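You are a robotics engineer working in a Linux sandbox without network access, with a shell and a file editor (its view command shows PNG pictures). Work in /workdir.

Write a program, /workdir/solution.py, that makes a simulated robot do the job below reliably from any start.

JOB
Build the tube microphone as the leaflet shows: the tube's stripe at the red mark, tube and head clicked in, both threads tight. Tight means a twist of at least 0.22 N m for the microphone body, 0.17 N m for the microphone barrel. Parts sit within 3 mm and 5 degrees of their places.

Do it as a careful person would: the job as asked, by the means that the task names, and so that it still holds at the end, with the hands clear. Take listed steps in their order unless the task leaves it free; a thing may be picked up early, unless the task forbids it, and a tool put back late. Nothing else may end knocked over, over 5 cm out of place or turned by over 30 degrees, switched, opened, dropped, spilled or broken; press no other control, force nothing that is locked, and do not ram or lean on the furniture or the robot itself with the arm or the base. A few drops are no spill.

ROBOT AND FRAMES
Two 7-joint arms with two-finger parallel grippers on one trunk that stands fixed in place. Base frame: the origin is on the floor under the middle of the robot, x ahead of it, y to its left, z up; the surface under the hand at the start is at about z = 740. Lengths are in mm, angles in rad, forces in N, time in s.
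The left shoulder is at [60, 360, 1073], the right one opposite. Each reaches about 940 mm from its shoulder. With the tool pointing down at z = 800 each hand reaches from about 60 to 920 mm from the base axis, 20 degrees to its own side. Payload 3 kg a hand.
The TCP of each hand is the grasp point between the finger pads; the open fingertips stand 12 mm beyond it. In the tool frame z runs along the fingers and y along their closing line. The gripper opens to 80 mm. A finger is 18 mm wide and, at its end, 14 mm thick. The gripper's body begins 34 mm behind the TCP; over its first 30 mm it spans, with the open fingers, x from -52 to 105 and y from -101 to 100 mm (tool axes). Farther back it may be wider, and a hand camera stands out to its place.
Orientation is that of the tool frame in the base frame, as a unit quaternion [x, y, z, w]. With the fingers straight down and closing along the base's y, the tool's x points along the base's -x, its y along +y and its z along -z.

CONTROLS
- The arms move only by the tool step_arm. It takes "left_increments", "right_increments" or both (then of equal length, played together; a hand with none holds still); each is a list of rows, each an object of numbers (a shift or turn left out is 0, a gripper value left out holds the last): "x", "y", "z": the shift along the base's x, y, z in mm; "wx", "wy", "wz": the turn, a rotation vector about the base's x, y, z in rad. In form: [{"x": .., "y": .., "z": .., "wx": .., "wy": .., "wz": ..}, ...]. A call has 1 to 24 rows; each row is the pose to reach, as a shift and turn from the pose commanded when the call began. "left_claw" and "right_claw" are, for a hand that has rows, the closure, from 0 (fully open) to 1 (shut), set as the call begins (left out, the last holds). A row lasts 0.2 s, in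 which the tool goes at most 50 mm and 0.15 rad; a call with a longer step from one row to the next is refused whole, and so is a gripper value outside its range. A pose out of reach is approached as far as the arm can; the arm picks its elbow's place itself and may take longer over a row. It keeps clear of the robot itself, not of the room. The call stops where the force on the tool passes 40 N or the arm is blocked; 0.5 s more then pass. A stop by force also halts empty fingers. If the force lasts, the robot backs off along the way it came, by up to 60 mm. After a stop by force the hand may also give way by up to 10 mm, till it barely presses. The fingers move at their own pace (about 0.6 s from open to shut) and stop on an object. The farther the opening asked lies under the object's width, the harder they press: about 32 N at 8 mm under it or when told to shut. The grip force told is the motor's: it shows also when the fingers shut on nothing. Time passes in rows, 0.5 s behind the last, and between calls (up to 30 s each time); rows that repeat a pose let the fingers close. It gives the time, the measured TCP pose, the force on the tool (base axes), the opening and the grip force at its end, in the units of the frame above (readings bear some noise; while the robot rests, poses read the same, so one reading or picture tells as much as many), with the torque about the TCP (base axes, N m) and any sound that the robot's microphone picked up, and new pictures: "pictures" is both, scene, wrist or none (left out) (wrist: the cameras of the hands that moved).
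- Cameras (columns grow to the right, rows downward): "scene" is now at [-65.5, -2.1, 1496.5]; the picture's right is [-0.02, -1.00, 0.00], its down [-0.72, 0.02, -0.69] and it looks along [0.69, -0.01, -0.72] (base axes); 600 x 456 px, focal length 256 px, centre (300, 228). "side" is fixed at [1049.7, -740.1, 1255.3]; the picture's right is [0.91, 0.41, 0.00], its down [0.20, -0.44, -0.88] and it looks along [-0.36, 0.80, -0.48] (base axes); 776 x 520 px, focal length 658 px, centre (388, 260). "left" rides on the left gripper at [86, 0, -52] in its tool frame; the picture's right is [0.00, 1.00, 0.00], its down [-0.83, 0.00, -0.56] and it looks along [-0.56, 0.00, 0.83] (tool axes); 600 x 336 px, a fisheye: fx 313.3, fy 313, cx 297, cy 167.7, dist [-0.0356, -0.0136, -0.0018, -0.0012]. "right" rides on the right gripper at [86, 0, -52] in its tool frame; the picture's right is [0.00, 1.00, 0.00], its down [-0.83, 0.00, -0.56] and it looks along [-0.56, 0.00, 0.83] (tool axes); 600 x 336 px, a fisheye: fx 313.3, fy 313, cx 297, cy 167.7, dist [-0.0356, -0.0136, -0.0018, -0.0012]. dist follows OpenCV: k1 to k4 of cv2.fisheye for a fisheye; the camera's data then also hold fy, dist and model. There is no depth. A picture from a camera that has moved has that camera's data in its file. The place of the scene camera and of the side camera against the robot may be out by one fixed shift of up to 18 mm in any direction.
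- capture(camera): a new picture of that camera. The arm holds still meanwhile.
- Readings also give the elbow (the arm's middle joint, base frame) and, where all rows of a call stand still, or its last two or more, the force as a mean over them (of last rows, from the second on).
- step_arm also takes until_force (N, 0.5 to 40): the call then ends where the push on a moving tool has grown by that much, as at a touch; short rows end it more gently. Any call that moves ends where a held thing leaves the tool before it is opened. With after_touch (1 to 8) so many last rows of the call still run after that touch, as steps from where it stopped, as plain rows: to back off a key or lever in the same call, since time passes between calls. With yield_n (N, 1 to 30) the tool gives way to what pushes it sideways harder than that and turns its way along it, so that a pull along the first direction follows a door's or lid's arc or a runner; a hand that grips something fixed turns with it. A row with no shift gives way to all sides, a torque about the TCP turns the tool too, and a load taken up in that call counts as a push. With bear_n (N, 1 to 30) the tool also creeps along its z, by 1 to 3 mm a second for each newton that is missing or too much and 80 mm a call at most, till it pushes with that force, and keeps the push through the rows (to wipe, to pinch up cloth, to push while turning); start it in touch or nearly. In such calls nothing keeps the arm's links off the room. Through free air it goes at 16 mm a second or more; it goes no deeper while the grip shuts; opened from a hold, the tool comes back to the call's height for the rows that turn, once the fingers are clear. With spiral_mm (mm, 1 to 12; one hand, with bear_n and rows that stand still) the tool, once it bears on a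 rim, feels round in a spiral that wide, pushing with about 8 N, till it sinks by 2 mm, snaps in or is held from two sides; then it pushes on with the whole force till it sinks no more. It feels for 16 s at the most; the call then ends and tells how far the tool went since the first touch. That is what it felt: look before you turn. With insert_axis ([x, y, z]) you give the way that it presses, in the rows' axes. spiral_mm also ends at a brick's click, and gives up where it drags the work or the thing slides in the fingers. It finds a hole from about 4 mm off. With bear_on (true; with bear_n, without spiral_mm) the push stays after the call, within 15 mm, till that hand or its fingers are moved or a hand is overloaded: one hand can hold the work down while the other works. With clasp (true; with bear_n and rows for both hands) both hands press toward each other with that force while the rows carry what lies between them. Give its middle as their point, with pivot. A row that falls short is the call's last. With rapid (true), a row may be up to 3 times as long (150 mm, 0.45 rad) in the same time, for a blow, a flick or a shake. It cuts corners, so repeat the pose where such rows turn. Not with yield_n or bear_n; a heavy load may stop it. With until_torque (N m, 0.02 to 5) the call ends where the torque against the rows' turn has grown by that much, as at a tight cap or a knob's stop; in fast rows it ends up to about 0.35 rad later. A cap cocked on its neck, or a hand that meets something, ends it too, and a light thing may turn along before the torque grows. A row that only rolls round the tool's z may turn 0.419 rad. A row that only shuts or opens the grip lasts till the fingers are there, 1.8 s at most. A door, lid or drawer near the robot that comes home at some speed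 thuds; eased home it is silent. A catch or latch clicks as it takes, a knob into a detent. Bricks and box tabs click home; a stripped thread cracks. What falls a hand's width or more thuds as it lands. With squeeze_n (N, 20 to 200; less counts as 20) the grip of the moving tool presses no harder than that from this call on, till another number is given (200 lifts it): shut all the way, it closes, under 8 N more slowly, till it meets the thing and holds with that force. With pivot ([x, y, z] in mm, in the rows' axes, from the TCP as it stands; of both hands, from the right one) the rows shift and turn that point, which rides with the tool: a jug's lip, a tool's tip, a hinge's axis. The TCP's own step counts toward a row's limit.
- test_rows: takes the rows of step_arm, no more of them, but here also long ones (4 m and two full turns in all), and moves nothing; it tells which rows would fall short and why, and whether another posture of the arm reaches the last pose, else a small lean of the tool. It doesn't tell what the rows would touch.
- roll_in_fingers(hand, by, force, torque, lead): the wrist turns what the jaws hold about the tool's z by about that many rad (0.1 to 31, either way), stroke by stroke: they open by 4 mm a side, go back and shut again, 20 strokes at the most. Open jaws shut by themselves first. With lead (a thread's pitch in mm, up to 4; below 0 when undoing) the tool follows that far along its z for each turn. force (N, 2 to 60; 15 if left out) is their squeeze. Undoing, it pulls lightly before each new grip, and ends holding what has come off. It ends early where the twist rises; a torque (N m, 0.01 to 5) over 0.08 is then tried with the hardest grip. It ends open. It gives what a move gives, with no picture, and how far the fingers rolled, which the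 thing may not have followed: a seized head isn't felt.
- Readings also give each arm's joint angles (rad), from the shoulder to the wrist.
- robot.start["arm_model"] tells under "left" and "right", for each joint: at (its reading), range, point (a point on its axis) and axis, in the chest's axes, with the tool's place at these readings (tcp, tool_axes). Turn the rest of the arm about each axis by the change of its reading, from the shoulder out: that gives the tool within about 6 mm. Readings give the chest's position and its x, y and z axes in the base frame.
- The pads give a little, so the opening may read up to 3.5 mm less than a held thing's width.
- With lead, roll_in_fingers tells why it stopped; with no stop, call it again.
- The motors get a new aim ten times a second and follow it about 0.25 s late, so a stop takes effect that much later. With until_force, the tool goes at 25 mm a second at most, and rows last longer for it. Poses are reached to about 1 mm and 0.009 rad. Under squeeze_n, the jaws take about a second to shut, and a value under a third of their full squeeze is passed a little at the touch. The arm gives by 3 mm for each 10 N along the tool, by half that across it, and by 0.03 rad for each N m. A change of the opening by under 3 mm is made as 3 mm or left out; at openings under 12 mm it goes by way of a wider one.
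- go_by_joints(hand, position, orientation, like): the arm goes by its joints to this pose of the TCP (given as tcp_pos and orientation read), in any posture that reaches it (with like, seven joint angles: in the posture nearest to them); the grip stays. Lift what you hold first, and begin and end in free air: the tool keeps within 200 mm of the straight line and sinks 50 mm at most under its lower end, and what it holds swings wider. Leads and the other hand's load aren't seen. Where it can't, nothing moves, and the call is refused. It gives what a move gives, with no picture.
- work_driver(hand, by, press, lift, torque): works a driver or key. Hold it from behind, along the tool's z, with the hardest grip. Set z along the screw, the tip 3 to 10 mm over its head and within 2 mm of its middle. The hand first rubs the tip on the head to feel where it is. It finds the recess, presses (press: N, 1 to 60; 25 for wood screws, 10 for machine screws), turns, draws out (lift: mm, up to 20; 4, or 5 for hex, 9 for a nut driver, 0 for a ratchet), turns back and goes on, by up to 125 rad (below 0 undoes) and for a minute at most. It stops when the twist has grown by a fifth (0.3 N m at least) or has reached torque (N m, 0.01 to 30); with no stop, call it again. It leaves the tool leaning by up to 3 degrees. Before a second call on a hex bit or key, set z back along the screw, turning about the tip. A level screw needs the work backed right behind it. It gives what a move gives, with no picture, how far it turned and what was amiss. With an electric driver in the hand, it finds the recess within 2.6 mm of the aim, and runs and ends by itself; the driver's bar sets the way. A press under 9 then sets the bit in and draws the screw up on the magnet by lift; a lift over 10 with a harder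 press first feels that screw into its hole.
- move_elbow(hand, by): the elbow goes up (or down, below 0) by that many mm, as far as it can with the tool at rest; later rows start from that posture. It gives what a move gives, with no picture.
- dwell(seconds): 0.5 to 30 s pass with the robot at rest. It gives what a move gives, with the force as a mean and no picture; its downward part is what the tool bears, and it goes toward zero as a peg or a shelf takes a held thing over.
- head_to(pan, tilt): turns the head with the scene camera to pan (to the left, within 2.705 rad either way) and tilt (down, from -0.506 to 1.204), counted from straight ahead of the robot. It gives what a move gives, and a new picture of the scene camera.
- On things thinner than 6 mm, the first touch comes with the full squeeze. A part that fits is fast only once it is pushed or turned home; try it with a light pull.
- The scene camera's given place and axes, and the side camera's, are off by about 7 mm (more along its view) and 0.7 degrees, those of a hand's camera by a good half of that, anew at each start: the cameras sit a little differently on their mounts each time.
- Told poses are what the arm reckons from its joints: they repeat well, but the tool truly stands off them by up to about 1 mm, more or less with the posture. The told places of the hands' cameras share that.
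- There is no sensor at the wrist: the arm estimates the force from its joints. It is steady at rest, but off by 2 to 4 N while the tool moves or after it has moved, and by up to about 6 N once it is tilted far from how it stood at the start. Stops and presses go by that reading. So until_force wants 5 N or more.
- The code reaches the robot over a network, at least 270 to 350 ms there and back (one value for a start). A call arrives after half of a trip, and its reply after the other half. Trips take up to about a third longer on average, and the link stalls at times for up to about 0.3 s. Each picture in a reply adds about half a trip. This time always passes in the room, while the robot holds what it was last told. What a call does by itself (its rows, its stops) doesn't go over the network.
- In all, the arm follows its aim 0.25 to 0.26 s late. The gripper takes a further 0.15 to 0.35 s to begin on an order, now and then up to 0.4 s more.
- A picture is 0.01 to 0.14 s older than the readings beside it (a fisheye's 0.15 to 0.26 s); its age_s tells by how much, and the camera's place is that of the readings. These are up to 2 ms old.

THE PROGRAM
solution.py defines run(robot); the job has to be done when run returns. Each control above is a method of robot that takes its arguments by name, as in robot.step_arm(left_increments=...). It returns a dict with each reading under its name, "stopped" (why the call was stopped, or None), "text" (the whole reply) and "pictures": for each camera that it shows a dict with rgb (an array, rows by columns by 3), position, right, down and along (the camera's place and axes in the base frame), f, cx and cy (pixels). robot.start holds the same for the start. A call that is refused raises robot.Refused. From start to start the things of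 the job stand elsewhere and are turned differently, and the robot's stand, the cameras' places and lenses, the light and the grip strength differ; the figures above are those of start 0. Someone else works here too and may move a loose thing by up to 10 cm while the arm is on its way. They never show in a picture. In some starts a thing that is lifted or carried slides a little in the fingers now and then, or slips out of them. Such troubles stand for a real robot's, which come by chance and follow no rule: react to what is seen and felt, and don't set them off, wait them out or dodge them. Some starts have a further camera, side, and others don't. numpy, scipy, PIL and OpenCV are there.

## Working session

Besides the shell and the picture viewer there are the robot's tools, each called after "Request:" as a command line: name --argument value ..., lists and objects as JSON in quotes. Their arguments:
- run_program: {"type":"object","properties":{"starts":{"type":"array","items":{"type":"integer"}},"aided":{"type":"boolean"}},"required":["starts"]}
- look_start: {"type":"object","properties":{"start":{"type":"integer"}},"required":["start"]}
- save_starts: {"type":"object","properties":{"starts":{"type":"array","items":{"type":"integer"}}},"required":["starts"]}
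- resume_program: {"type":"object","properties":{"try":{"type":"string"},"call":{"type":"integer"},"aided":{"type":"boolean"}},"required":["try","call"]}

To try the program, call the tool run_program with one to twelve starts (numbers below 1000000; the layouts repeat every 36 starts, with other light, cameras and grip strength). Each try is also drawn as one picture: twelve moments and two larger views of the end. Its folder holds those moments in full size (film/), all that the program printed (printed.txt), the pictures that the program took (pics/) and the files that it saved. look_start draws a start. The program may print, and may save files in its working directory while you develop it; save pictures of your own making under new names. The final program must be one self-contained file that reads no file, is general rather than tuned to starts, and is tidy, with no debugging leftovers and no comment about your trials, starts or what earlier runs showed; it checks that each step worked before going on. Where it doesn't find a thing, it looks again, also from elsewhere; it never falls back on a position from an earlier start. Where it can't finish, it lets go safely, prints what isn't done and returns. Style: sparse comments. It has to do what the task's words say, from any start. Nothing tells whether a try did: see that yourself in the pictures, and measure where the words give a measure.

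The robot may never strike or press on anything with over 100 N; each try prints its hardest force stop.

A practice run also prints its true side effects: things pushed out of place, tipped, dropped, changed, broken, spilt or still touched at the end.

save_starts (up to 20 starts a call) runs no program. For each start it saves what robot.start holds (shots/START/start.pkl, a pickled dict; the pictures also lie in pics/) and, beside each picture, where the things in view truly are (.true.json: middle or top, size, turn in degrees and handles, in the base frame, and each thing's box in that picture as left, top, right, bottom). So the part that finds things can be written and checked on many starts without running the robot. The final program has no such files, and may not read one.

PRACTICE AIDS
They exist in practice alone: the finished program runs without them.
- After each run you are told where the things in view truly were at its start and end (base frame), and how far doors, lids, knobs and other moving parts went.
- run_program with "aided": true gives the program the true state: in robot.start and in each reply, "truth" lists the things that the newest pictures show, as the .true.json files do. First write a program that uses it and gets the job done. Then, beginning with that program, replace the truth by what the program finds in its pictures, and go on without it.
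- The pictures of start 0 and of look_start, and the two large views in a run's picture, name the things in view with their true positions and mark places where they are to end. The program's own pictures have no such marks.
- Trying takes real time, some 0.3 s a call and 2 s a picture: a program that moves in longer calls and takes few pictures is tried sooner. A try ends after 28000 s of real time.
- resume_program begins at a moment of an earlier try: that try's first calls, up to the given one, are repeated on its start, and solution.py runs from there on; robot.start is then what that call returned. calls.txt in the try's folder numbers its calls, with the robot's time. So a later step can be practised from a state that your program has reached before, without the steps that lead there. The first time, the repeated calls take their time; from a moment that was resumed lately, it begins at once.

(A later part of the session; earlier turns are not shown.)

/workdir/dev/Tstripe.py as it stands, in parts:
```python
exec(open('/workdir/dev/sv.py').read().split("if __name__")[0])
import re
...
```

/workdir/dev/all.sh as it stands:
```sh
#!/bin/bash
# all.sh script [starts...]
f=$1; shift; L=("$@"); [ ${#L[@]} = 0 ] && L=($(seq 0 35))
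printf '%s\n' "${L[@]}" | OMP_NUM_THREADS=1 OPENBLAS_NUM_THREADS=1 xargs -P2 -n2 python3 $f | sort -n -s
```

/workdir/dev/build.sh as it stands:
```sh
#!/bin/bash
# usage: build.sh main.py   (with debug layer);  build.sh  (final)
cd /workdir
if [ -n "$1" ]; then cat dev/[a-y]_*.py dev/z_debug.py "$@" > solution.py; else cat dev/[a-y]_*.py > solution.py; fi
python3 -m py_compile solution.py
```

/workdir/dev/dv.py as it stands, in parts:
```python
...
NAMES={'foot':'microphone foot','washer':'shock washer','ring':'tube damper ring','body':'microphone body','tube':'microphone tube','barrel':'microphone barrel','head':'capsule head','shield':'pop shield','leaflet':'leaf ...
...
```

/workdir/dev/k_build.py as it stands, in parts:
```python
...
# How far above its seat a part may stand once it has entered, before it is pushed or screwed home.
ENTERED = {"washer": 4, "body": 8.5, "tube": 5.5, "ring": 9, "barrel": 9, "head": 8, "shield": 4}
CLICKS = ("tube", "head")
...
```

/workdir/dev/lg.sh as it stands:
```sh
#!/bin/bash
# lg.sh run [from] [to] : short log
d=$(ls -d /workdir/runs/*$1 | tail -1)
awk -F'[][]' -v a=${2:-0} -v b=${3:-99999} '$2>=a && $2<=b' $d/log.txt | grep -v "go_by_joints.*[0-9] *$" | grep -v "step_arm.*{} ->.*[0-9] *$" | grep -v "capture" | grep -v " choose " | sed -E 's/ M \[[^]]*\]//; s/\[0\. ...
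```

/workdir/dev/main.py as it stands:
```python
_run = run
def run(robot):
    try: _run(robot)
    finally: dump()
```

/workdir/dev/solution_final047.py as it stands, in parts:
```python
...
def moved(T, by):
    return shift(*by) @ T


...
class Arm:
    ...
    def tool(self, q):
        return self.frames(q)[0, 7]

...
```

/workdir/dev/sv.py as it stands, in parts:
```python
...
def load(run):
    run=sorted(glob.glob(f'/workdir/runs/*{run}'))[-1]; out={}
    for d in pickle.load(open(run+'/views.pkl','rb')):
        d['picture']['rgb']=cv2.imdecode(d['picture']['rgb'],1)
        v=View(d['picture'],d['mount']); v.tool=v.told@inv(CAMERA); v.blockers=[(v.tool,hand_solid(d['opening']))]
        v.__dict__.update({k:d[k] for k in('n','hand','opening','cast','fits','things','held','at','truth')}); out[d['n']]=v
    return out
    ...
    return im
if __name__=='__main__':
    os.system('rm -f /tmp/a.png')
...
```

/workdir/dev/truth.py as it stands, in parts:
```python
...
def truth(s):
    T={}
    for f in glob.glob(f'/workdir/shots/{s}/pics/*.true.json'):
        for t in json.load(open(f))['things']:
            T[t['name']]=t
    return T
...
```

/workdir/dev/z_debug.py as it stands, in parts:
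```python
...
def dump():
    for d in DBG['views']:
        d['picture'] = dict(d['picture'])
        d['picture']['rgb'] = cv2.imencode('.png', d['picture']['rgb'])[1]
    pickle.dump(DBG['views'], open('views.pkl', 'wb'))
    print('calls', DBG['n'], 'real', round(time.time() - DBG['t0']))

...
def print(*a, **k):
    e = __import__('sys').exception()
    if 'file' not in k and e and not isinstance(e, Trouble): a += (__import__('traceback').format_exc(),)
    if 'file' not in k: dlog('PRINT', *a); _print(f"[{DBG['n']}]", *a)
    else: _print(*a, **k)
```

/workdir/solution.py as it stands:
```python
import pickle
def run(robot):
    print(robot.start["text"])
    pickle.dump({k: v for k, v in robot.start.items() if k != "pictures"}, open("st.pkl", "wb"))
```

```bash
cd /workdir/dev; W=230 ./lg.sh 046_start294 395 520 | grep -v " fit " | head -120
```

```text
[398] t917 step_arm right [ 0.02 -0.02 -25. 0. 0. 0. ] {'until_force': 12} -> [ 710.9 -380.9 953.5] F [ 0. 0.7 -0.2] w 26.2 0.2 
[399] t919 step_arm right {'right_claw': 1.0} -> [ 710.9 -381. 953.8] F [-0.1 0.7 0. ] w 10.0 40.4 
[405] check_load right shield at [ 0.21 3.4 214.28] z [-0. -0. -1.] TRUE shield [645.0, 150.0, 903.0] yaw -94.0 tilt 1 z [792.0, 1013.0]
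[405] sight_work [643.26 99. 739.89] hd 86 tilt 0 TRUE foot [643.0, 98.0, 762.0] yaw 87.0 tilt 0 z [740.0, 785.0]
[407] check_load right shield at [ 0.21 3.4 214.28] z [-0. -0. -1.] TRUE shield [643.0, 151.0, 889.0] yaw -94.0 tilt 0 z [779.0, 999.0]
[407] sight_work [643.04 99.09 739.85] hd 86 tilt 0 TRUE foot [643.0, 98.0, 762.0] yaw 87.0 tilt 0 z [740.0, 785.0]
[410] PRINT Trouble with the shield: the right arm fell short.
[412] check_load right shield at [ 0.15 3.33 214.79] z [-0. -0. -1.] TRUE shield [642.0, 151.0, 907.0] yaw -94.0 tilt 1 z [796.0, 1017.0]
[412] sight_work [643.23 98.9 739.9 ] hd 86 tilt 0 TRUE foot [643.0, 98.0, 762.0] yaw 87.0 tilt 0 z [740.0, 785.0]
[414] check_load right shield at [ 0.13 3.6 214.92] z [-0. -0. -1.] TRUE shield [642.0, 151.0, 889.0] yaw -93.0 tilt 1 z [779.0, 1000.0]
[414] sight_work [642.83 98.9 739.87] hd 86 tilt 0 TRUE foot [643.0, 98.0, 762.0] yaw 87.0 tilt 0 z [740.0, 785.0]
[417] PRINT Trouble with the shield: the right arm fell short.
[419] t951 go_by_joints right {} -> [ 603.2 152.6 1145.6] F [-2.8 0.4 -1. ] w 0.0 29.1 heard: thud stopped (right hand): the held thing left the tool; 
[419] PRINT Trouble with the shield: the shield has slipped out of the fingers.
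[473] best shield q 0.62 [601.26 167.85 768.83] hd 64 tilt 96
[476] t1094 step_arm left {'left_claw': 0.64} -> [ 400.2 520.3 1129.9] F [-0.7 -0.4 -0.3] w 28.6 0.0 
[480] spot shield True [601.53 168.11 770.66] hd 64 tilt 97
[483] best shield q 0.18 [687.71 317.69 737.64] hd -117 tilt 88
[483] spot shield True [600.27 166.52 770.99] hd 64 tilt 96
[487] t1116 step_arm left [ -0.9 -2.6 -24.85 0. 0. 0. ] {'until_force': 12} -> [647. 259.8 765.7] F [-0.1 -0.2 0.9] w 28.6 0.1 
[488] t1118 step_arm left {'left_claw': 0.99} -> [646.9 259.6 765.7] F [ 0. -0.1 0.8] w 13.2 40.1 
[492] REFUSED go_by_joints was refused: it found no way there; nothing moved left [-0.93 0.08 1.55 2.16 -0.29 1.02 -0.24] from [-0.68 -0.62 1.09 2. -0.3 1.44 0.18]
[498] t1141 step_arm right {'right_claw': 0.68} -> [ 400.1 -520. 1129.8] F [-2.5 1.8 1.2] w 25.9 0.0 
[499] check_load left shield at [ -6.01 0.42 102.01] z [-1. 0. -0.] TRUE shield [449.0, -31.0, 827.0] yaw 90.0 tilt 51 z [750.0, 903.0]
[512] t1166 step_arm right [ -0.03 18.51 -16.8 0. 0. 0. ] {'until_force': 12} -> [ 450.3 -115.1 908.6] F [-2.2 0.2 1.7] w 25.9 0.2 stopped in row 5 (right hand): felt; 
[513] PRINT Trouble with the shield: the fingers didn't get hold of the shield.
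[516] check_load left shield at [ -7.11 0.63 100.37] z [-1. 0. -0.] TRUE shield [450.0, -28.0, 824.0] yaw 90.0 tilt 51 z [748.0, 900.0]
```

```bash
cd /workdir/dev; awk -F'[][]' '$2>=400 && $2<=419' ../runs/046_start294/log.txt | sed -E 's/ +/ /g' | cut -c1-260
```

```text
[400] t920 step_arm right [ 0. 0. 25. 0. 0. 0.] {} -> [ 710.7 -380.7 979.1] F [ 0.4 1.1 -3.5] M [-0.22 -0.08 0.13] w 8.9 39.4 
[401] t922 go_by_joints right {} -> [ 709.9 -380.6 1027.3] F [-2.2 1.7 -2.4] M [-0.12 -0.45 0.18] w 8.9 39.9 
[402] t924 go_by_joints right {} -> [ 751.6 -103.5 1055.7] F [-1.2 -0.9 -1.1] M [ 0.28 -0.25 0.23] w 8.9 40.1 
[403] t927 go_by_joints right {} -> [ 632.2 166.4 1064.6] F [-2.5 1.6 -2.5] M [-0.13 -0.45 0.13] w 8.9 40.0 
[404] t929 go_by_joints right {} -> [ 645.8 151.9 1019.7] F [-0.6 1. -0.9] M [-0.12 -0.13 0.08] w 8.9 40.1 
[405] t929 capture right {} -> [ 645.8 151.9 1019.7] F [-0.6 1. -0.9] M [-0.12 -0.13 0.08] w 8.9 40.1 
[405] fit shield check_load 0.36 at [648.8 151.15 805.31] moved [3.4 0.21 2.28] [-0. 0. 0.]
[405] check_load right shield at [ 0.21 3.4 214.28] z [-0. -0. -1.] TRUE shield [645.0, 150.0, 903.0] yaw -94.0 tilt 1 z [792.0, 1013.0]
[405] fit group <lambda> 0.63 at [643.26 99. 739.89] moved [-0.92 -0.23 -0.11] [ 0. 0. -0.3]
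[405] sight_work [643.26 99. 739.89] hd 86 tilt 0 TRUE foot [643.0, 98.0, 762.0] yaw 87.0 tilt 0 z [740.0, 785.0]
[406] t931 step_arm right [ -2.38 -0.57 -15.42 0. -0. -0. ] {} -> [ 643.9 151.5 1005.9] F [-2.3 0.8 -0.3] M [-0.01 -0.46 0.31] w 8.9 40.2 
[407] t931 capture right {} -> [ 643.9 151.5 1005.9] F [-2.3 0.8 -0.3] M [-0.01 -0.46 0.31] w 8.9 40.2 
[407] fit shield check_load 0.32 at [647.08 152.17 790.95] moved [0.24 0.1 0.42] [-0. -0. 0.]
[407] check_load right shield at [ 0.21 3.4 214.28] z [-0. -0. -1.] TRUE shield [643.0, 151.0, 889.0] yaw -94.0 tilt 0 z [779.0, 999.0]
[407] fit group <lambda> 0.61 at [643.04 99.09 739.85] moved [ 0.07 0.22 -0.15] [0. 0. 0.]
[407] sight_work [643.04 99.09 739.85] hd 86 tilt 0 TRUE foot [643.0, 98.0, 762.0] yaw 87.0 tilt 0 z [740.0, 785.0]
[408] t934 step_arm right [-0.45 0.04 -8.52 -0. -0. -0. ] {} -> [ 643.7 152.3 1005.8] F [ 0.1 0.1 13.2] M [0.06 0.04 0.26] w 8.9 40.3 
[409] t935 step_arm right [-0.25 -0.76 -8.42 -0. 0. 0. ] {} -> [ 644.1 151.6 1005.7] F [ 1.8 1. 26.9] M [-0.1 -0.04 0.13] w 8.9 40.0 
[410] t937 step_arm right [-0.65 -0.06 -8.32 -0.01 0.01 -0. ] {} -> [ 645. 152.3 1004.7] F [ 2.1 1.7 35.4] M [-0.2 -0.09 0. ] w 8.9 39.9 
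[410] PRINT Trouble with the shield: the right arm fell short.
[411] t938 go_by_joints right {} -> [ 643. 151.8 1021.9] F [-3.8 2.1 -2.5] M [ 0.01 -0.42 0.04] w 8.9 39.9 
[412] t938 capture right {} -> [ 643. 151.8 1021.9] F [-3.8 2.1 -2.5] M [ 0.01 -0.42 0.04] w 8.9 39.9 
[412] fit shield check_load 0.49 at [646.58 151.62 807.57] moved [-0.06 -0.07 0.5 ] [-0. -0. -0.]
[412] check_load right shield at [ 0.15 3.33 214.79] z [-0. -0. -1.] TRUE shield [642.0, 151.0, 907.0] yaw -94.0 tilt 1 z [796.0, 1017.0]
[412] fit group <lambda> 0.64 at [643.23 98.9 739.9 ] moved [-0.18 -0.19 -0.1 ] [-0. 0. -0.09]
[412] sight_work [643.23 98.9 739.9 ] hd 86 tilt 0 TRUE foot [643.0, 98.0, 762.0] yaw 87.0 tilt 0 z [740.0, 785.0]
[413] t941 step_arm right [ 0.78 -0.51 -17.65 0. 0. -0. ] {} -> [ 643.3 151.7 1004.6] F [-1.2 0.1 -0.6] M [ 0.19 -0.17 0.18] w 8.9 40.2 
[414] t941 capture right {} -> [ 643.3 151.7 1004.6] F [-1.2 0.1 -0.6] M [ 0.19 -0.17 0.18] w 8.9 40.2 
[414] fit shield check_load 0.53 at [647.01 151.61 789.94] moved [ 0.27 -0.02 0.13] [-0. 0. -0.]
[414] check_load right shield at [ 0.13 3.6 214.92] z [-0. -0. -1.] TRUE shield [642.0, 151.0, 889.0] yaw -93.0 tilt 1 z [779.0, 1000.0]
[414] fit group <lambda> 0.66 at [642.83 98.9 739.87] moved [-0.02 0.39 -0.13] [ 0. 0. -0.04]
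[414] sight_work [642.83 98.9 739.87] hd 86 tilt 0 TRUE foot [643.0, 98.0, 762.0] yaw 87.0 tilt 0 z [740.0, 785.0]
[415] t944 step_arm right [-0.27 -0.47 -7.07 0. 0. -0. ] {} -> [ 643.2 150.9 1004.5] F [-0.9 1.4 10. ] M [0.03 0.07 0.2 ] w 8.9 40.0 
[416] t945 step_arm right [-0.17 0.33 -6.97 -0. -0.01 -0. ] {} -> [ 643.5 151.9 1004.6] F [-1.9 1. 18.6] M [0.02 0.08 0.19] w 8.9 40.3 
[417] t946 step_arm right [-0.47 -0.67 -7.07 -0. 0.01 0.01] {} -> [ 643.7 151.4 1004.5] F [-0.3 1.6 28.5] M [-0.03 0.13 0.15] w 8.9 39.5 
[417] PRINT Trouble with the shield: the right arm fell short.
[418] t949 go_by_joints right {} -> [ 643.7 152. 1054.9] F [-3.6 1.4 -3.3] M [-0.1 -0.45 0.12] w 8.9 40.1 
[419] t951 go_by_joints right {} -> [ 603.2 152.6 1145.6] F [-2.8 0.4 -1. ] M [ 0.09 -0.32 0.23] w 0.0 29.1 heard: thud stopped (right hand): the held thing left the tool; 
[419] PRINT Trouble with the shield: the shield has slipped out of the fingers.
```

```bash
cd /workdir/dev; cat sv.py | head -30; cat > Tslide2.py <<'E'
exec(open('/workdir/dev/sv.py').read().split("if __name__")[0])
MID=dict(body=24,tube=22,barrel=52,head=-11,shield=110.3,washer=7,ring=6)
rows=[]
for run in sys.argv[2:]:
    for n,v in load(run).items():
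        if v.hand in v.held and any(f[-1]=='check_load' for f in v.fits):
            name,grip=v.held[v.hand]; t=v.truth.get(NAMES[name])
            if name=='ring' or not t: continue
            T0=v.tool@grip; r=[]
            for d in (0,10):
                T,s=fit(SHAPES[name],moved(T0,-d*Z),[v],(3,0.2,3,1e-4,1e-4,1e-4),v.tool)
                r+=[s,put(T,MID[name]*Z)[2]-t['centre'][2]]
            rows.append((run,n,name,put(T0,MID[name]*Z)[2]-t['centre'][2],*r))
pickle.dump(rows,open(f'/tmp/slide{sys.argv[1]}.pkl','wb'))
E
L=($(ls ../runs | grep "^0\(38\|40\|41\|43\|46\|48\)_" | while read d; do [ -f ../runs/$d/views.pkl ] && echo $d; done)); echo ${#L[@]}; export OMP_NUM_THREADS=1 OPENBLAS_NUM_THREADS=1; (timeout 550 python3 Tslide2.py 0 ${L[@]:0:36} & timeout 550 python3 Tslide2.py 1 ${L[@]:36}; wait); python3 - <<'E'
import pickle,numpy as np
R=sum((pickle.load(open(f'/tmp/slide{k}.pkl','rb')) for k in (0,1)),[]); print(len(R))
for r in R:
    if abs(r[5])>3.5 or (r[6]>r[4]+0.03 and abs(r[7]-r[5])>2): print(r[:3],'prior err %.1f | %.2f err %.1f | %.2f err %.1f'%r[3:])
E
```

```text
"""sv.py run_dir n1 n2 ... : show logged views with fits. n:x0,y0,x1,y1 crops"""
exec(open('/workdir/dev/dv.py').read())
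def load(run):
    run=sorted(glob.glob(f'/workdir/runs/*{run}'))[-1]; out={}
    for d in pickle.load(open(run+'/views.pkl','rb')):
        d['picture']['rgb']=cv2.imdecode(d['picture']['rgb'],1)
        v=View(d['picture'],d['mount']); v.tool=v.told@inv(CAMERA); v.blockers=[(v.tool,hand_solid(d['opening']))]
        v.__dict__.update({k:d[k] for k in('n','hand','opening','cast','fits','things','held','at','truth')}); out[d['n']]=v
    return out
def show(v,box=None,s=1,fits=True,gamma=0.7):
    im=(255*(v.picture['rgb'][...,::-1]/255)**gamma).astype('uint8')
    x0,y0,x1,y1=box or (0,0,*v.size)
    im=cv2.resize(im[y0:y1,x0:x1],None,fx=s,fy=s,interpolation=cv2.INTER_CUBIC)
    last={}
    for f in v.fits if fits else ():
        k=f[0],f[4]
        if f[4]!='settle' or k not in last or f[2]>last[k][2]: last[k]=f
    for i,f in enumerate(last.values()):
        for u in f[3]: cv2.circle(im,tuple(int(k) for k in ((u-(x0,y0)+.5)*s-.5)*16),10,[(0,255,255),(255,0,255),(255,255,0)][i%3],-1,cv2.LINE_AA,4)
    return im
if __name__=='__main__':
    os.system('rm -f /tmp/a.png')
    ims=[];lab=[];box=None;s=1;cols=2;fits=True
    for a in sys.argv[1:]:
        if a.startswith('r'): V=load('start'+a[1:] if '_' not in a else a[1:])
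        elif a.startswith('b'): box=tuple(map(int,a[1:].split(','))) if a[1:] else None
        elif a.startswith('s'): s=float(a[1:])
        elif a.startswith('c'): cols=int(a[1:])
        elif a=='n': fits=not fits
        else: ims.append(show(V[int(a)],box,s,fits)); lab.append(a)
62
1189
('040_start216', 187, 'tube') prior err 1.3 | 0.65 err 2.1 | 0.73 err -0.2
('040_start231', 586, 'shield') prior err 0.3 | 0.61 err 0.9 | 0.65 err -5.5
('040_start231', 590, 'shield') prior err 0.8 | 0.59 err 0.8 | 0.68 err -5.4
('040_start240', 191, 'tube') prior err 0.3 | 0.39 err 0.9 | 0.50 err -1.9
('040_start240', 193, 'tube') prior err 1.2 | 0.43 err 1.7 | 0.59 err -1.7
('040_start242', 199, 'tube') prior err 0.1 | 0.58 err 1.8 | 0.68 err -1.7
('040_start242', 201, 'tube') prior err 1.4 | 0.56 err 2.0 | 0.73 err -1.4
('040_start246', 464, 'tube') prior err -0.2 | 0.00 err -0.2 | 0.67 err -10.3
('040_start246', 528, 'tube') prior err -1.1 | 0.55 err 0.7 | 0.60 err -3.4
('041_start254', 154, 'tube') prior err 29.5 | 0.44 err 37.7 | 0.34 err 20.2
('041_start254', 169, 'tube') prior err 38.4 | 0.34 err 42.1 | 0.47 err 34.5
('041_start254', 183, 'tube') prior err 38.5 | 0.34 err 42.3 | 0.47 err 34.6
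('041_start254', 246, 'tube') prior err 0.1 | 0.59 err -0.2 | 0.65 err -2.5
('041_start258', 151, 'tube') prior err 2.8 | 0.50 err 2.5 | 0.53 err -1.0
('041_start258', 153, 'tube') prior err 1.6 | 0.42 err 0.9 | 0.56 err -3.4
('041_start258', 155, 'tube') prior err 0.8 | 0.52 err 0.0 | 0.60 err -3.7
('041_start259', 158, 'tube') prior err 1.5 | 0.55 err 1.0 | 0.62 err -2.1
('041_start259', 160, 'tube') prior err 1.5 | 0.45 err 1.7 | 0.52 err -3.5
('041_start260', 152, 'tube') prior err 2.0 | 0.53 err 1.9 | 0.57 err -1.9
('041_start260', 154, 'tube') prior err 1.9 | 0.51 err 2.2 | 0.70 err -1.6
('041_start260', 156, 'tube') prior err 1.8 | 0.52 err 0.9 | 0.66 err -1.8
('041_start265', 151, 'tube') prior err 2.8 | 0.48 err 2.3 | 0.71 err -1.3
('041_start265', 153, 'tube') prior err 1.7 | 0.42 err 2.2 | 0.72 err -2.8
('041_start265', 155, 'tube') prior err 2.8 | 0.54 err 4.6 | 0.73 err -2.1
('041_start270', 164, 'tube') prior err 2.5 | 0.55 err 2.2 | 0.70 err -0.7
('041_start270', 166, 'tube') prior err 1.9 | 0.53 err 1.9 | 0.72 err -1.2
('041_start270', 168, 'tube') prior err 1.6 | 0.44 err 0.8 | 0.65 err -1.7
('043_start232', 275, 'barrel') prior err 12.7 | 0.42 err 12.0 | 0.32 err 11.8
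('043_start232', 287, 'barrel') prior err 11.8 | 0.64 err 11.9 | 0.62 err 11.8
('043_start232', 295, 'barrel') prior err 17.5 | 0.69 err 16.9 | 0.63 err 17.8
('043_start232', 303, 'barrel') prior err 12.2 | 0.64 err 12.2 | 0.64 err 12.1
('043_start232', 315, 'barrel') prior err 17.7 | 0.85 err 18.1 | 0.65 err 13.9
('043_start232', 319, 'barrel') prior err 17.5 | 0.88 err 17.5 | 0.86 err 17.4
('043_start277', 168, 'tube') prior err 0.5 | 0.67 err 0.1 | 0.72 err -3.8
('043_start280', 169, 'tube') prior err 1.6 | 0.57 err 1.7 | 0.64 err -1.5
('043_start280', 173, 'tube') prior err 0.6 | 0.65 err 0.3 | 0.70 err -2.6
('043_start284', 279, 'tube') prior err 2.0 | 0.60 err 2.8 | 0.68 err -3.0
('043_start284', 281, 'tube') prior err 2.9 | 0.62 err 3.8 | 0.64 err -0.9
('043_start284', 283, 'tube') prior err 4.2 | 0.60 err 4.4 | 0.71 err -0.9
('043_start286', 206, 'tube') prior err 1.4 | 0.46 err 1.3 | 0.54 err -1.0
('046_start292', 190, 'tube') prior err -0.9 | 0.68 err -1.1 | 0.72 err -3.1
('046_start293', 151, 'tube') prior err 1.7 | 0.47 err 1.6 | 0.62 err -3.3
('046_start293', 153, 'tube') prior err 1.9 | 0.69 err 3.6 | 0.71 err -3.5
('046_start293', 155, 'tube') prior err 3.7 | 0.68 err 4.1 | 0.67 err -2.7
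('046_start294', 148, 'tube') prior err 0.5 | 0.57 err 1.7 | 0.61 err -2.0
('046_start294', 150, 'tube') prior err 2.0 | 0.61 err 3.7 | 0.68 err -2.1
('046_start294', 152, 'tube') prior err 3.8 | 0.62 err 4.2 | 0.71 err -1.5
('046_start294', 187, 'tube') prior err 2.6 | 0.51 err 3.3 | 0.64 err -2.4
('046_start294', 189, 'tube') prior err 4.3 | 0.51 err 4.5 | 0.75 err -1.5
('046_start294', 191, 'tube') prior err 3.7 | 0.57 err 3.0 | 0.71 err -2.5
('046_start294', 405, 'shield') prior err 14.9 | 0.36 err 12.6 | 0.38 err 1.4
('046_start294', 407, 'shield') prior err 12.7 | 0.32 err 12.3 | 0.39 err 0.9
('046_start294', 412, 'shield') prior err 11.4 | 0.49 err 10.9 | 0.48 err 0.3
('046_start294', 414, 'shield') prior err 11.4 | 0.53 err 11.2 | 0.47 err 0.9
('046_start295', 157, 'tube') prior err 1.8 | 0.50 err 2.3 | 0.63 err -2.3
('046_start295', 159, 'tube') prior err 1.7 | 0.55 err 1.7 | 0.71 err -0.8
('046_start295', 161, 'tube') prior err 1.7 | 0.59 err 1.7 | 0.66 err -0.9
('046_start296', 190, 'tube') prior err 1.2 | 0.47 err 2.8 | 0.64 err -3.9
('046_start296', 192, 'tube') prior err 3.3 | 0.56 err 4.1 | 0.62 err -2.7
('046_start296', 194, 'tube') prior err 3.1 | 0.55 err 2.9 | 0.67 err -3.0
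('046_start298', 65, 'washer') prior err -1.4 | 0.50 err -1.4 | 0.54 err -6.4
('046_start299', 159, 'tube') prior err 1.5 | 0.40 err 2.1 | 0.61 err -2.2
('046_start299', 161, 'tube') prior err 2.0 | 0.47 err 3.6 | 0.24 err -0.4
('046_start299', 163, 'tube') prior err 4.0 | 0.49 err 4.0 | 0.63 err -1.3
('048_start300', 192, 'tube') prior err 2.4 | 0.65 err 2.4 | 0.70 err -0.1
('048_start300', 317, 'head') prior err 1.5 | 0.52 err 5.1 | 0.54 err -2.2
```

```bash
cd /workdir/dev; sed -i 's/"tube": 5.5, "ring": 9/"tube": 6.5, "ring": 9/' k_build.py; sed -n 1,200p mock.py | cut -c1-220; (timeout 570 ./all.sh mock.py > /tmp/mock.txt 2>&1); cut -c1-200 /tmp/mock.txt
```

```text
"""mock.py starts... : runs the whole flow kinematically with perfect sight"""
exec(open('/workdir/dev/off.py').read().split("if __name__")[0]); exec(open('/workdir/dev/top.py').read())
import traceback
class Mock(Builder):
    def call(self,control,**k):
        self.ncalls+=1; g=self.reading; stopped=None
        hand=k.get('hand') or ('left' if 'left_increments' in k else 'right'); arm=self.arms[hand]; q=self.joints(hand)
        if control=='go_by_joints': q=np.array(k['like'])
        elif control=='step_arm':
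            T=arm.tool(q)
            for r in k[hand+'_increments']:
                G=pose(T[:3,3]+[r['x'],r['y'],r['z']],turn([r['wx'],r['wy'],r['wz']])@T[:3,:3])
                Q,ok=arm.solve(G,q,20)
                if not ok[0] or arm.ease(Q)[0]<-0.01 : self.notes.append(f'short {sys._getframe(2).f_code.co_name}/{sys._getframe(3).f_code.co_name}'); break
                q=Q[0]
            if hand+'_claw' in k:
                want=80*(1-k[hand+'_claw']); fr=sys._getframe(3)
                g[hand+'_grip_width']=fr.f_locals['width']-1.5 if fr.f_code.co_name=='close_in' else want; g[hand+'_finger_force']=30*(fr.f_code.co_name=='close_in')
            if 'until_force' in k and k['until_force']>20: self.snapped=True
        elif control=='roll_in_fingers': stopped='twist'
        T=arm.tool(q); g[hand+'_joint angles']=q; g[hand+'_tcp_pos']=T[:3,3]; g[hand+'_orientation']=Rotation.from_matrix(T[:3,:3]).as_quat()
        return dict(stopped=stopped,text='')
    def look(self,hand):
        class V: tool=self.at[hand]
        return V
    def sight(self,hand,name):
        T=self.things[name]
        if name=='foot': self.things[name]=shift(*T[:2,3],TABLE)@spin(Z,bearing(T[:,0]))
        return True
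    def check_load(self,hand): return self.look(hand)
    def sight_work(self,*a,**k):
        if k.get('doubt') and NOISE:
            stud=k['pivot'][0,3]<0; P=shift(*k['pivot'][:2,3])
            self.things['foot']=self.things['foot']@P@shift(*RNG.normal(0,(2.5,1.5)))@spin(Z,RNG.normal(0,.1 if stud else .015))@inv(P)
    def watch(self,h): return self.at[h]
    def survey(self):
        for hand in HANDS:
            self.call('go_by_joints',hand=hand,like=self.joints(hand)); self.at[hand]=self.told(hand)
            self.glide(hand, moved(self.at[hand], max(1110 - self.at[hand][2, 3], 0) * Z))
        self.overview(STATIONS[0]); self.study_tube()
    def overview(self,st):
        self.casts=dict.fromkeys(HANDS,0); return super().overview(st)
    def spot(self,*a): return True
    def find(self,names): pass
    def tighten(self,hand,w): return True
    def inspect(self,hand):
        if gap(*self.at.values())>200: self.face(hand)
        name,grip=self.held[hand]; now=self.joints(hand)[6]
        near,far=sorted(self.roll_range(hand),key=lambda e:abs(e-now))
        if abs(far-near)<5: self.notes.append(f'roll {name} {abs(far-near):.1f}')
        for roll in np.linspace(near,far,9) if name=='tube' else [np.clip(far,now-np.pi/2,now+np.pi/2)]: self.swing(hand,np.r_[self.joints(hand)[:6],roll])
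        if name=='tube': self.held[hand]=name,grip@spin(Z,RNG.uniform(0,6.3))
    def find_mark(self,v): pass
    def push_clear(self,n): T=self.things[n]; super().push_clear(n); self.notes.append(f'nudge {n} {(self.things[n]-T)[:2,3].round()}')
    def hand_over(self,h): self.notes+=['pass shield']*(self.held[h][0]=='shield'); super().hand_over(h)
    def stands_at(self,name,view):
        if sys._getframe(1).f_code.co_name=='on_seat': return np.inf
        self.things[name]=self.seat(name); return 0
    def put_down(self,hand,users=None):
        n=self.held[hand][0]; self.notes.append('fetch '+n); super().put_down(hand,users)
    def drag_foot(self,drag,n): r=super().drag_foot(drag,n); self.notes.append('Bt- Bt+ Bs- Bs+ St- St+ Ss-'.split()[[d is drag for d in DRAGS].index(True)]+f'{n}'+'?'*(not r)); return r
    def foot_course(self):
        t=time.time(); d=self.detours(self.things['foot']); r=super().foot_course(); self.notes.append(f'd{d:.1f}({time.time()-t:.0f}s)'); return r
    def persist(self,name,action,n):
        if os.environ.get('FOOT') and name!='foot': return True
        k={'body':2,'shield':0,'barrel':1}.get(name)
        if os.environ.get('DROP') and k is not None:
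            was=self.things.pop(name)[:2,3]
            while True:
                T=shift(*(was+RNG.normal(0,70,2)),TABLE)@spin(Z,RNG.uniform(0,6.3))@RESTS[name][k]
                if self.room(put(T,BULK[name][:,:3])).min()>10: break
            self.things[name]=T; self.notes.append(f'[{name} {T[:2,3].round()} {np.degrees(bearing(T[:,2])):.0f}]')
        self.caution=1
        try: action(); self.notes+=['daring '+name]*(self.caution<1 and name!='foot')
        except Trouble as e:
            self.notes.append(f'!!{name}: {e}'); cv2.imwrite(f'/tmp/top{self.s:02d}{name}.png',top(self,(),0.4,f'{self.s} {name}'))
            pickle.dump({k:v for k,v in self.__dict__.items() if k not in('robot','arms')},open(f'/tmp/fail{self.s}{name}.pkl','wb'))
            self.held={}
            if name!='foot': self.things[name]=self.seat(name); self.built.append(name)
        return True
def mock(s):
    w=world(s); j=Mock(w.robot); j.things=w.things; j.ncalls=0; j.notes=[]; j.s=s
    for n,p in MISSING.get(s,{}).items(): j.things[n]=p
    if NOISE:
        for n in j.things: j.things[n]=moved(j.things[n],(*RNG.normal(0,1.5,2),0))
    if os.environ.get('MOVE'):
        for n in RNG.choice(['foot',*[n for n in LOOSE if n in j.things]],int(os.environ['MOVE']),replace=False):
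            for _ in range(500):
                a=RNG.uniform(0,6.3); d=RNG.uniform(50,100); T=moved(j.things[n],(d*np.cos(a),d*np.sin(a),0)); P=put(T,BULK[n][:,:3])
                if j.room(P,n).min()>15 and P[:,0].max()<960 and P[:,0].min()>380: j.things[n]=T; j.notes.append(f'[{n} {T[:2,3].round()}]'); break
    return j
def held_in(view,name,grip): return view@grip,1
NOISE=int(os.environ.get('SEED',0))>0
MISSING={}
RNG=np.random.default_rng([int(os.environ.get('SEED',0)),int(sys.argv[1]) if len(sys.argv)>1 else 0])
if __name__=='__main__':
  for s in map(int,sys.argv[1:]):
    t0=time.time(); j=mock(s); j.notes+=['no '+n for n in SEATS if n not in j.things]
    try: j.build(); j.withdraw()
    except Exception: j.notes.append(traceback.format_exc(-3))
    print(f'{s:2d}',round(time.time()-t0),j.ncalls,' | '.join(j.notes),flush=True)
 0 21 277 d23.0(6s) | Bs+5 | d1.0(3s) | fetch head
 1 18 275 d22.9(6s) | Bt-2 | Bs+3 | d0.0(2s)
 2 12 241 d0.0(2s)
 3 31 272 d23.0(19s) | Bs+9 | St+9 | d0.0(2s)
 4 20 282 d21.3(5s) | Ss-6 | Bs-3 | d0.0(2s)
 5 13 251 d1.0(2s) | fetch head
 6 13 234 d0.0(2s)
 7 12 229 d0.0(2s)
 8 12 231 d0.0(2s)
 9 20 275 d21.9(7s) | Bt-5 | Bs+3 | d0.0(2s)
10 11 246 d0.0(2s)
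11 12 234 d0.0(2s)
12 16 272 d1.0(3s) | fetch head
13 13 232 d0.0(2s)
14 11 235 d0.0(1s)
15 34 343 d22.3(18s) | St+11 | St+6 | d1.0(2s) | fetch washer | fetch tube | fetch head
16 42 318 d20.0(12s) | Bt-10 | Bs-7 | d2.0(17s) | fetch head | pass shield
17 10 252 d0.0(2s)
18 19 253 d20.0(7s) | Bt-4 | d0.0(2s)
19 20 269 d20.0(7s) | Bt+4 | d1.0(2s) | fetch barrel
20 22 274 d23.0(11s) | Bt+8 | Bs+7 | d0.0(2s)
21 36 278 d2.0(11s) | Bs-1 | Bt-7 | d1.0(2s) | nudge tube [  0. -42.] | daring tube
22 15 261 d2.0(2s) | daring tube | fetch head
23 11 250 d0.0(1s)
24 67 288 d20.0(23s) | Ss-2 | d2.0(32s) | fetch barrel | pass shield
25 13 257 d1.0(2s) | fetch head
26 32 283 d2.0(18s) | Bt-2 | St-7 | d1.0(2s) | fetch barrel
27 13 240 d0.0(3s)
28 11 230 d0.0(2s)
29 17 265 d20.0(3s) | St+3 | Bt-2 | d0.0(2s)
30 25 294 d20.0(8s) | Bs-1 | d2.0(2s) | fetch tube | fetch head
31 23 252 d1.0(10s) | Bs+2 | d0.0(2s)
32 24 326 d21.5(6s) | Bt-9 | d3.0(3s) | fetch body | fetch tube | fetch head
33 12 234 d0.0(2s)
34 15 245 d1.0(3s) | fetch tube
35 24 266 d2.0(9s) | St-8 | d0.0(2s)
```

```bash
cd /workdir; dev/build.sh dev/main.py; cd dev; W=210 ./lg.sh 048_start303 28 105 | grep -v " fit " | head -60;  W=210 ./lg.sh 048_start303 300 392 | grep -v " fit " | head -60
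```

```text
[30] spot tube True [521.72 311.69 757.87] hd 178 tilt 96
[30] CHECKPOINT foot
[30] foot_course [833.88 239.94 740. ] hd -99 tilt 0 -> [(5, 9, '[717.86 192.21 740. ] hd -37 tilt 0'), (5, 8, '[699.87 80.98 740. ] hd 18 tilt 0')]
[31] t107 step_arm left {'left_claw': 0.68} -> [504.1 313.3 866. ] F [ 0.8 -0.6 0. ] w 26.4 0.1 
[35] sight_work [834.86 241.23 739.67] hd -99 tilt 0 TRUE foot [836.0, 240.0, 762.0] yaw -99.0 tilt 0 z [740.0, 785.0]
[38] sight_work [834.59 238.55 739.55] hd -99 tilt 0 TRUE foot [836.0, 240.0, 762.0] yaw -99.0 tilt 0 z [740.0, 785.0]
[42] t124 step_arm left [ -0. 0. -25. 0. 0. 0.] {'until_force': 12} -> [840.6 268.4 773.1] F [1.4 1. 0.2] w 26.4 0.1 
[43] t126 step_arm left {'left_claw': 1.0} -> [840.4 268.5 773.1] F [0.3 2. 0.8] w 9.6 36.4 
[54] t142 step_arm left {'left_claw': 0.68} -> [695. 214. 772.3] F [ 0.5 -0.4 -1.2] w 25.7 0.0 
[56] sight_work [717.83 198.14 739.67] hd -34 tilt 0 TRUE foot [718.0, 199.0, 762.0] yaw -34.0 tilt 0 z [740.0, 785.0]
[58] sight_work [717.22 198.05 739.66] hd -34 tilt 0 TRUE foot [718.0, 199.0, 762.0] yaw -34.0 tilt 0 z [740.0, 785.0]
[61] sight_work [717.22 198.15 739.74] hd -34 tilt 0 TRUE foot [718.0, 199.0, 762.0] yaw -34.0 tilt 0 z [740.0, 785.0]
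[65] t155 step_arm left [ -0. 0. -25. 0. 0. 0.] {'until_force': 12} -> [693.4 215.3 772.6] F [ 2.5 1.1 -2.1] w 25.7 0.1 
[66] t157 step_arm left {'left_claw': 1.0} -> [693.2 215.3 772.4] F [ 1.6 1.3 -2.2] w 9.6 35.6 
[69] t162 step_arm left {'left_claw': 0.68} -> [684.2 203. 772.4] F [ 1.8 -0.6 -1.2] w 25.7 0.1 
[71] sight_work [710.57 188.71 739.74] hd -28 tilt 0 TRUE foot [710.0, 189.0, 762.0] yaw -28.0 tilt 0 z [740.0, 785.0]
[71] foot_course [710.57 188.71 739.74] hd -28 tilt 0 -> [(0, 4, '[680.59 158.52 739.74] hd -62 tilt 0'), (5, 8, '[616.78 65.65 739.74] hd -7 tilt 0')]
[72] t171 step_arm left {'left_claw': 0.47} -> [684.2 199.1 835.7] F [-0.6 1. -0.6] w 41.5 0.0 
[74] sight_work [708.68 189.58 739.78] hd -28 tilt 0 TRUE foot [710.0, 189.0, 762.0] yaw -28.0 tilt 0 z [740.0, 785.0]
[77] sight_work [709.06 189.2 739.92] hd -28 tilt 0 TRUE foot [710.0, 189.0, 762.0] yaw -28.0 tilt 0 z [740.0, 785.0]
[81] t182 step_arm left [ -0. -0. -25. 0. 0. 0.] {'until_force': 12} -> [756.2 164.6 774.9] F [ 1.5 -0.6 1.7] w 41.5 0.0 
[82] t184 step_arm left {'left_claw': 0.82} -> [756.2 164.7 774.9] F [1.5 0.1 1.1] w 26.0 36.7 
[88] t193 step_arm left {'left_claw': 0.47} -> [704. 111.8 773.8] F [ 1.9 0.4 -1.3] w 41.9 0.1 
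[90] sight_work [678.88 157.92 740.11] hd -63 tilt 0 TRUE foot [680.0, 158.0, 762.0] yaw -62.0 tilt 0 z [740.0, 785.0]
[91] t197 step_arm left {'left_claw': 0.68} -> [704.2 112.9 837.5] F [ 0.6 -0.5 -2.4] w 26.0 0.1 
[93] sight_work [677.73 159.73 739.96] hd -63 tilt 0 TRUE foot [680.0, 158.0, 762.0] yaw -62.0 tilt 0 z [740.0, 785.0]
[96] sight_work [679.41 156.19 739.69] hd -62 tilt 0 TRUE foot [680.0, 158.0, 762.0] yaw -62.0 tilt 0 z [740.0, 785.0]
[100] t208 step_arm left [ 0. 0. -25. 0. 0. 0.] {'until_force': 12} -> [665.8 183.6 773.3] F [ 0.9 -0.7 -1.7] w 26.0 0.1 
[101] t210 step_arm left {'left_claw': 1.0} -> [666.2 183.9 773.4] F [ 3.7 -0.8 0.1] w 9.6 35.9 
[103] t213 step_arm left {'left_claw': 0.68} -> [666.2 183.9 773.4] F [ 1.7 -2. -0.5] w 25.7 0.1 
[105] sight_work [679.18 156.78 739.45] hd -62 tilt 0 TRUE foot [680.0, 158.0, 762.0] yaw -62.0 tilt 0 z [740.0, 785.0]
[105] foot_course [679.18 156.78 739.45] hd -62 tilt 0 -> []
[105] DONE foot True TRUE foot [680.0, 158.0, 762.0] yaw -62.0 tilt 0 z [740.0, 785.0]
[105] CHECKPOINT washer
[306] stripe 349.8 0.86 [(352, 1.11), (291, 0.9), (290, 0.35), (214, 0.94), (176, 0.92), (137, 0.89), (97, 0.85), (58, 0.61), (348, 0.82)]
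[316] check_load left tube at [-0.11 -0.03 38.99] z [ 0.01 0. -1. ] TRUE tube [665.0, 185.0, 884.0] yaw -57.0 tilt 0 z [848.0, 920.0]
[316] sight_work [678.33 158.42 739.84] hd -63 tilt 0 TRUE foot [679.0, 158.0, 762.0] yaw -62.0 tilt 0 z [740.0, 785.0]
[318] check_load left tube at [ 0.01 -0. 39.19] z [ 0.01 -0. -1. ] TRUE tube [665.0, 185.0, 868.0] yaw -58.0 tilt 0 z [832.0, 905.0]
[318] sight_work [678.35 158.77 739.85] hd -63 tilt 0 TRUE foot [679.0, 158.0, 762.0] yaw -62.0 tilt 0 z [740.0, 785.0]
[320] check_load left tube at [-0.02 0.01 39.27] z [ 0.01 -0. -1. ] TRUE tube [665.0, 184.0, 862.0] yaw -58.0 tilt 1 z [826.0, 898.0]
[320] sight_work [678.29 158.6 739.85] hd -63 tilt 0 TRUE foot [679.0, 158.0, 762.0] yaw -62.0 tilt 0 z [740.0, 785.0]
[322] t697 step_arm left [ 0. 0. -21. 0. 0. 0.] {'until_force': 7} -> [665.5 185.3 861. ] F [ 1.4 0.2 -2.7] w 25.4 36.3 stopped in row 7 (left hand): felt; 
[322] height left tube 0.7
[322] height left tube 0.7
[323] t700 step_arm left [ 0. 0. -12.7 0. 0. 0. ] {'until_force': 24} -> [666.1 185.4 859.7] F [ 1.1 1.7 -2. ] w 25.4 36.3 heard: snap stopped in row 14 (left hand): felt; 
[324] t702 step_arm left {'left_claw': 0.48} -> [665. 185.2 859.8] F [ 2.3 -0.3 -1.2] w 41.5 0.1 
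[326] sight_work [677.18 157.87 739.75] hd -63 tilt 0 TRUE foot [679.0, 158.0, 762.0] yaw -62.0 tilt 0 z [740.0, 785.0]
[326] stands_at tube -0.2 TRUE tube [665.0, 185.0, 843.0] yaw -58.0 tilt 0 z [807.0, 879.0]
[326] DONE tube True TRUE tube [665.0, 185.0, 843.0] yaw -58.0 tilt 0 z [807.0, 879.0]
[326] CHECKPOINT ring
[326] PRINT Trouble with the ring: no hand can take the ring.
[328] sight_work [678.05 158.36 739.82] hd -63 tilt 0 TRUE foot [679.0, 158.0, 762.0] yaw -62.0 tilt 0 z [740.0, 785.0]
[328] stands_at ring inf TRUE ring [611.0, 117.0, 746.0] yaw 59.0 tilt 0 z [740.0, 752.0]
[329] t729 step_arm left {'left_claw': 0.25} -> [663.4 185.3 919.7] F [ 2.4 0.4 -1.6] w 60.5 0.1 
[331] sight_work [678.35 158.4 739.77] hd -62 tilt 0 TRUE foot [679.0, 158.0, 762.0] yaw -62.0 tilt 0 z [740.0, 785.0]
[333] t736 step_arm left [ 0.04 0.04 -25. 0. 0. 0. ] {'until_force': 12} -> [665.7 185.1 874.6] F [ 0.6 -1.1 -1. ] w 60.5 0.1 
[334] t738 step_arm left {'left_claw': 0.58} -> [665.6 185.1 874.6] F [ 0.5 -1. -0.9] w 33.5 0.1 
[335] t740 step_arm left {'left_claw': 0.24} -> [665.6 185.1 874.7] F [ 0.5 -1. -0.9] w 60.5 0.0 
[336] pluck_ring False
[363] best ring q 0.53 [609.46 117.33 740. ] hd 0 tilt 0
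[366] t800 step_arm left {'left_claw': 0.31} -> [ 399.6 520.4 1130.1] F [ 2.7 -0.2 -1.7] w 55.5 0.0 
[370] best ring q 0.44 [609.56 117.26 740. ] hd 0 tilt 0
[370] spot ring True [609.58 117.27 740. ] hd 0 tilt 0
[373] spot ring True [609.04 116.9 740. ] hd 0 tilt 0
[377] t815 step_arm left [ 0. 0. -25. 0. 0. 0.] {'until_force': 12} -> [610.6 117.1 752.8] F [ 2.2 -2. -0.5] w 55.5 0.0 
[378] t816 step_arm left {'left_claw': 0.58} -> [610.7 117. 753.3] F [ 2.3 -2. -0.2] w 31.9 5.3 stopped in row 2 (left hand): the held thing left the tool; 
[379] t818 step_arm left [-0.27 0.31 0.64 0. 0. 0.01] {'left_claw': 0.58} -> [610.8 117.4 754.2] F [ 2.4 -1.4 -2.3] w 31.9 5.6 
[384] check_load left ring at [-0. 0. 13.] z [-0. 0. -1.] TRUE ring [665.0, 186.0, 914.0] yaw 78.0 tilt 0 z [908.0, 920.0]
[384] sight_work [677.82 158.08 739.82] hd -63 tilt 0 TRUE foot [679.0, 158.0, 762.0] yaw -62.0 tilt 0 z [740.0, 785.0]
[386] check_load left ring at [-0. 0. 13.] z [-0. 0. -1.] TRUE ring [665.0, 185.0, 896.0] yaw 78.0 tilt 0 z [890.0, 902.0]
[386] sight_work [678.01 158.26 739.86] hd -63 tilt 0 TRUE foot [679.0, 158.0, 762.0] yaw -62.0 tilt 0 z [740.0, 785.0]
[388] check_load left ring at [-0. 0. 13.] z [-0. 0. -1.] TRUE ring [666.0, 185.0, 889.0] yaw 78.0 tilt 0 z [883.0, 895.0]
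[388] sight_work [677.86 158.13 739.85] hd -63 tilt 0 TRUE foot [679.0, 158.0, 762.0] yaw -62.0 tilt 0 z [740.0, 785.0]
[390] t833 step_arm left [ 0. 0. -17. 0. 0. 0.] {'until_force': 7} -> [665.3 184.6 880. ] F [-0.5 -0.4 0.3] w 38.4 23.3 
[390] height left ring 30.5
[390] height left ring 30.5
[391] t835 step_arm left {'left_claw': 0.4} -> [665.3 184.6 880. ] F [-0.5 -0.4 0.3] w 48.4 0.1 
```

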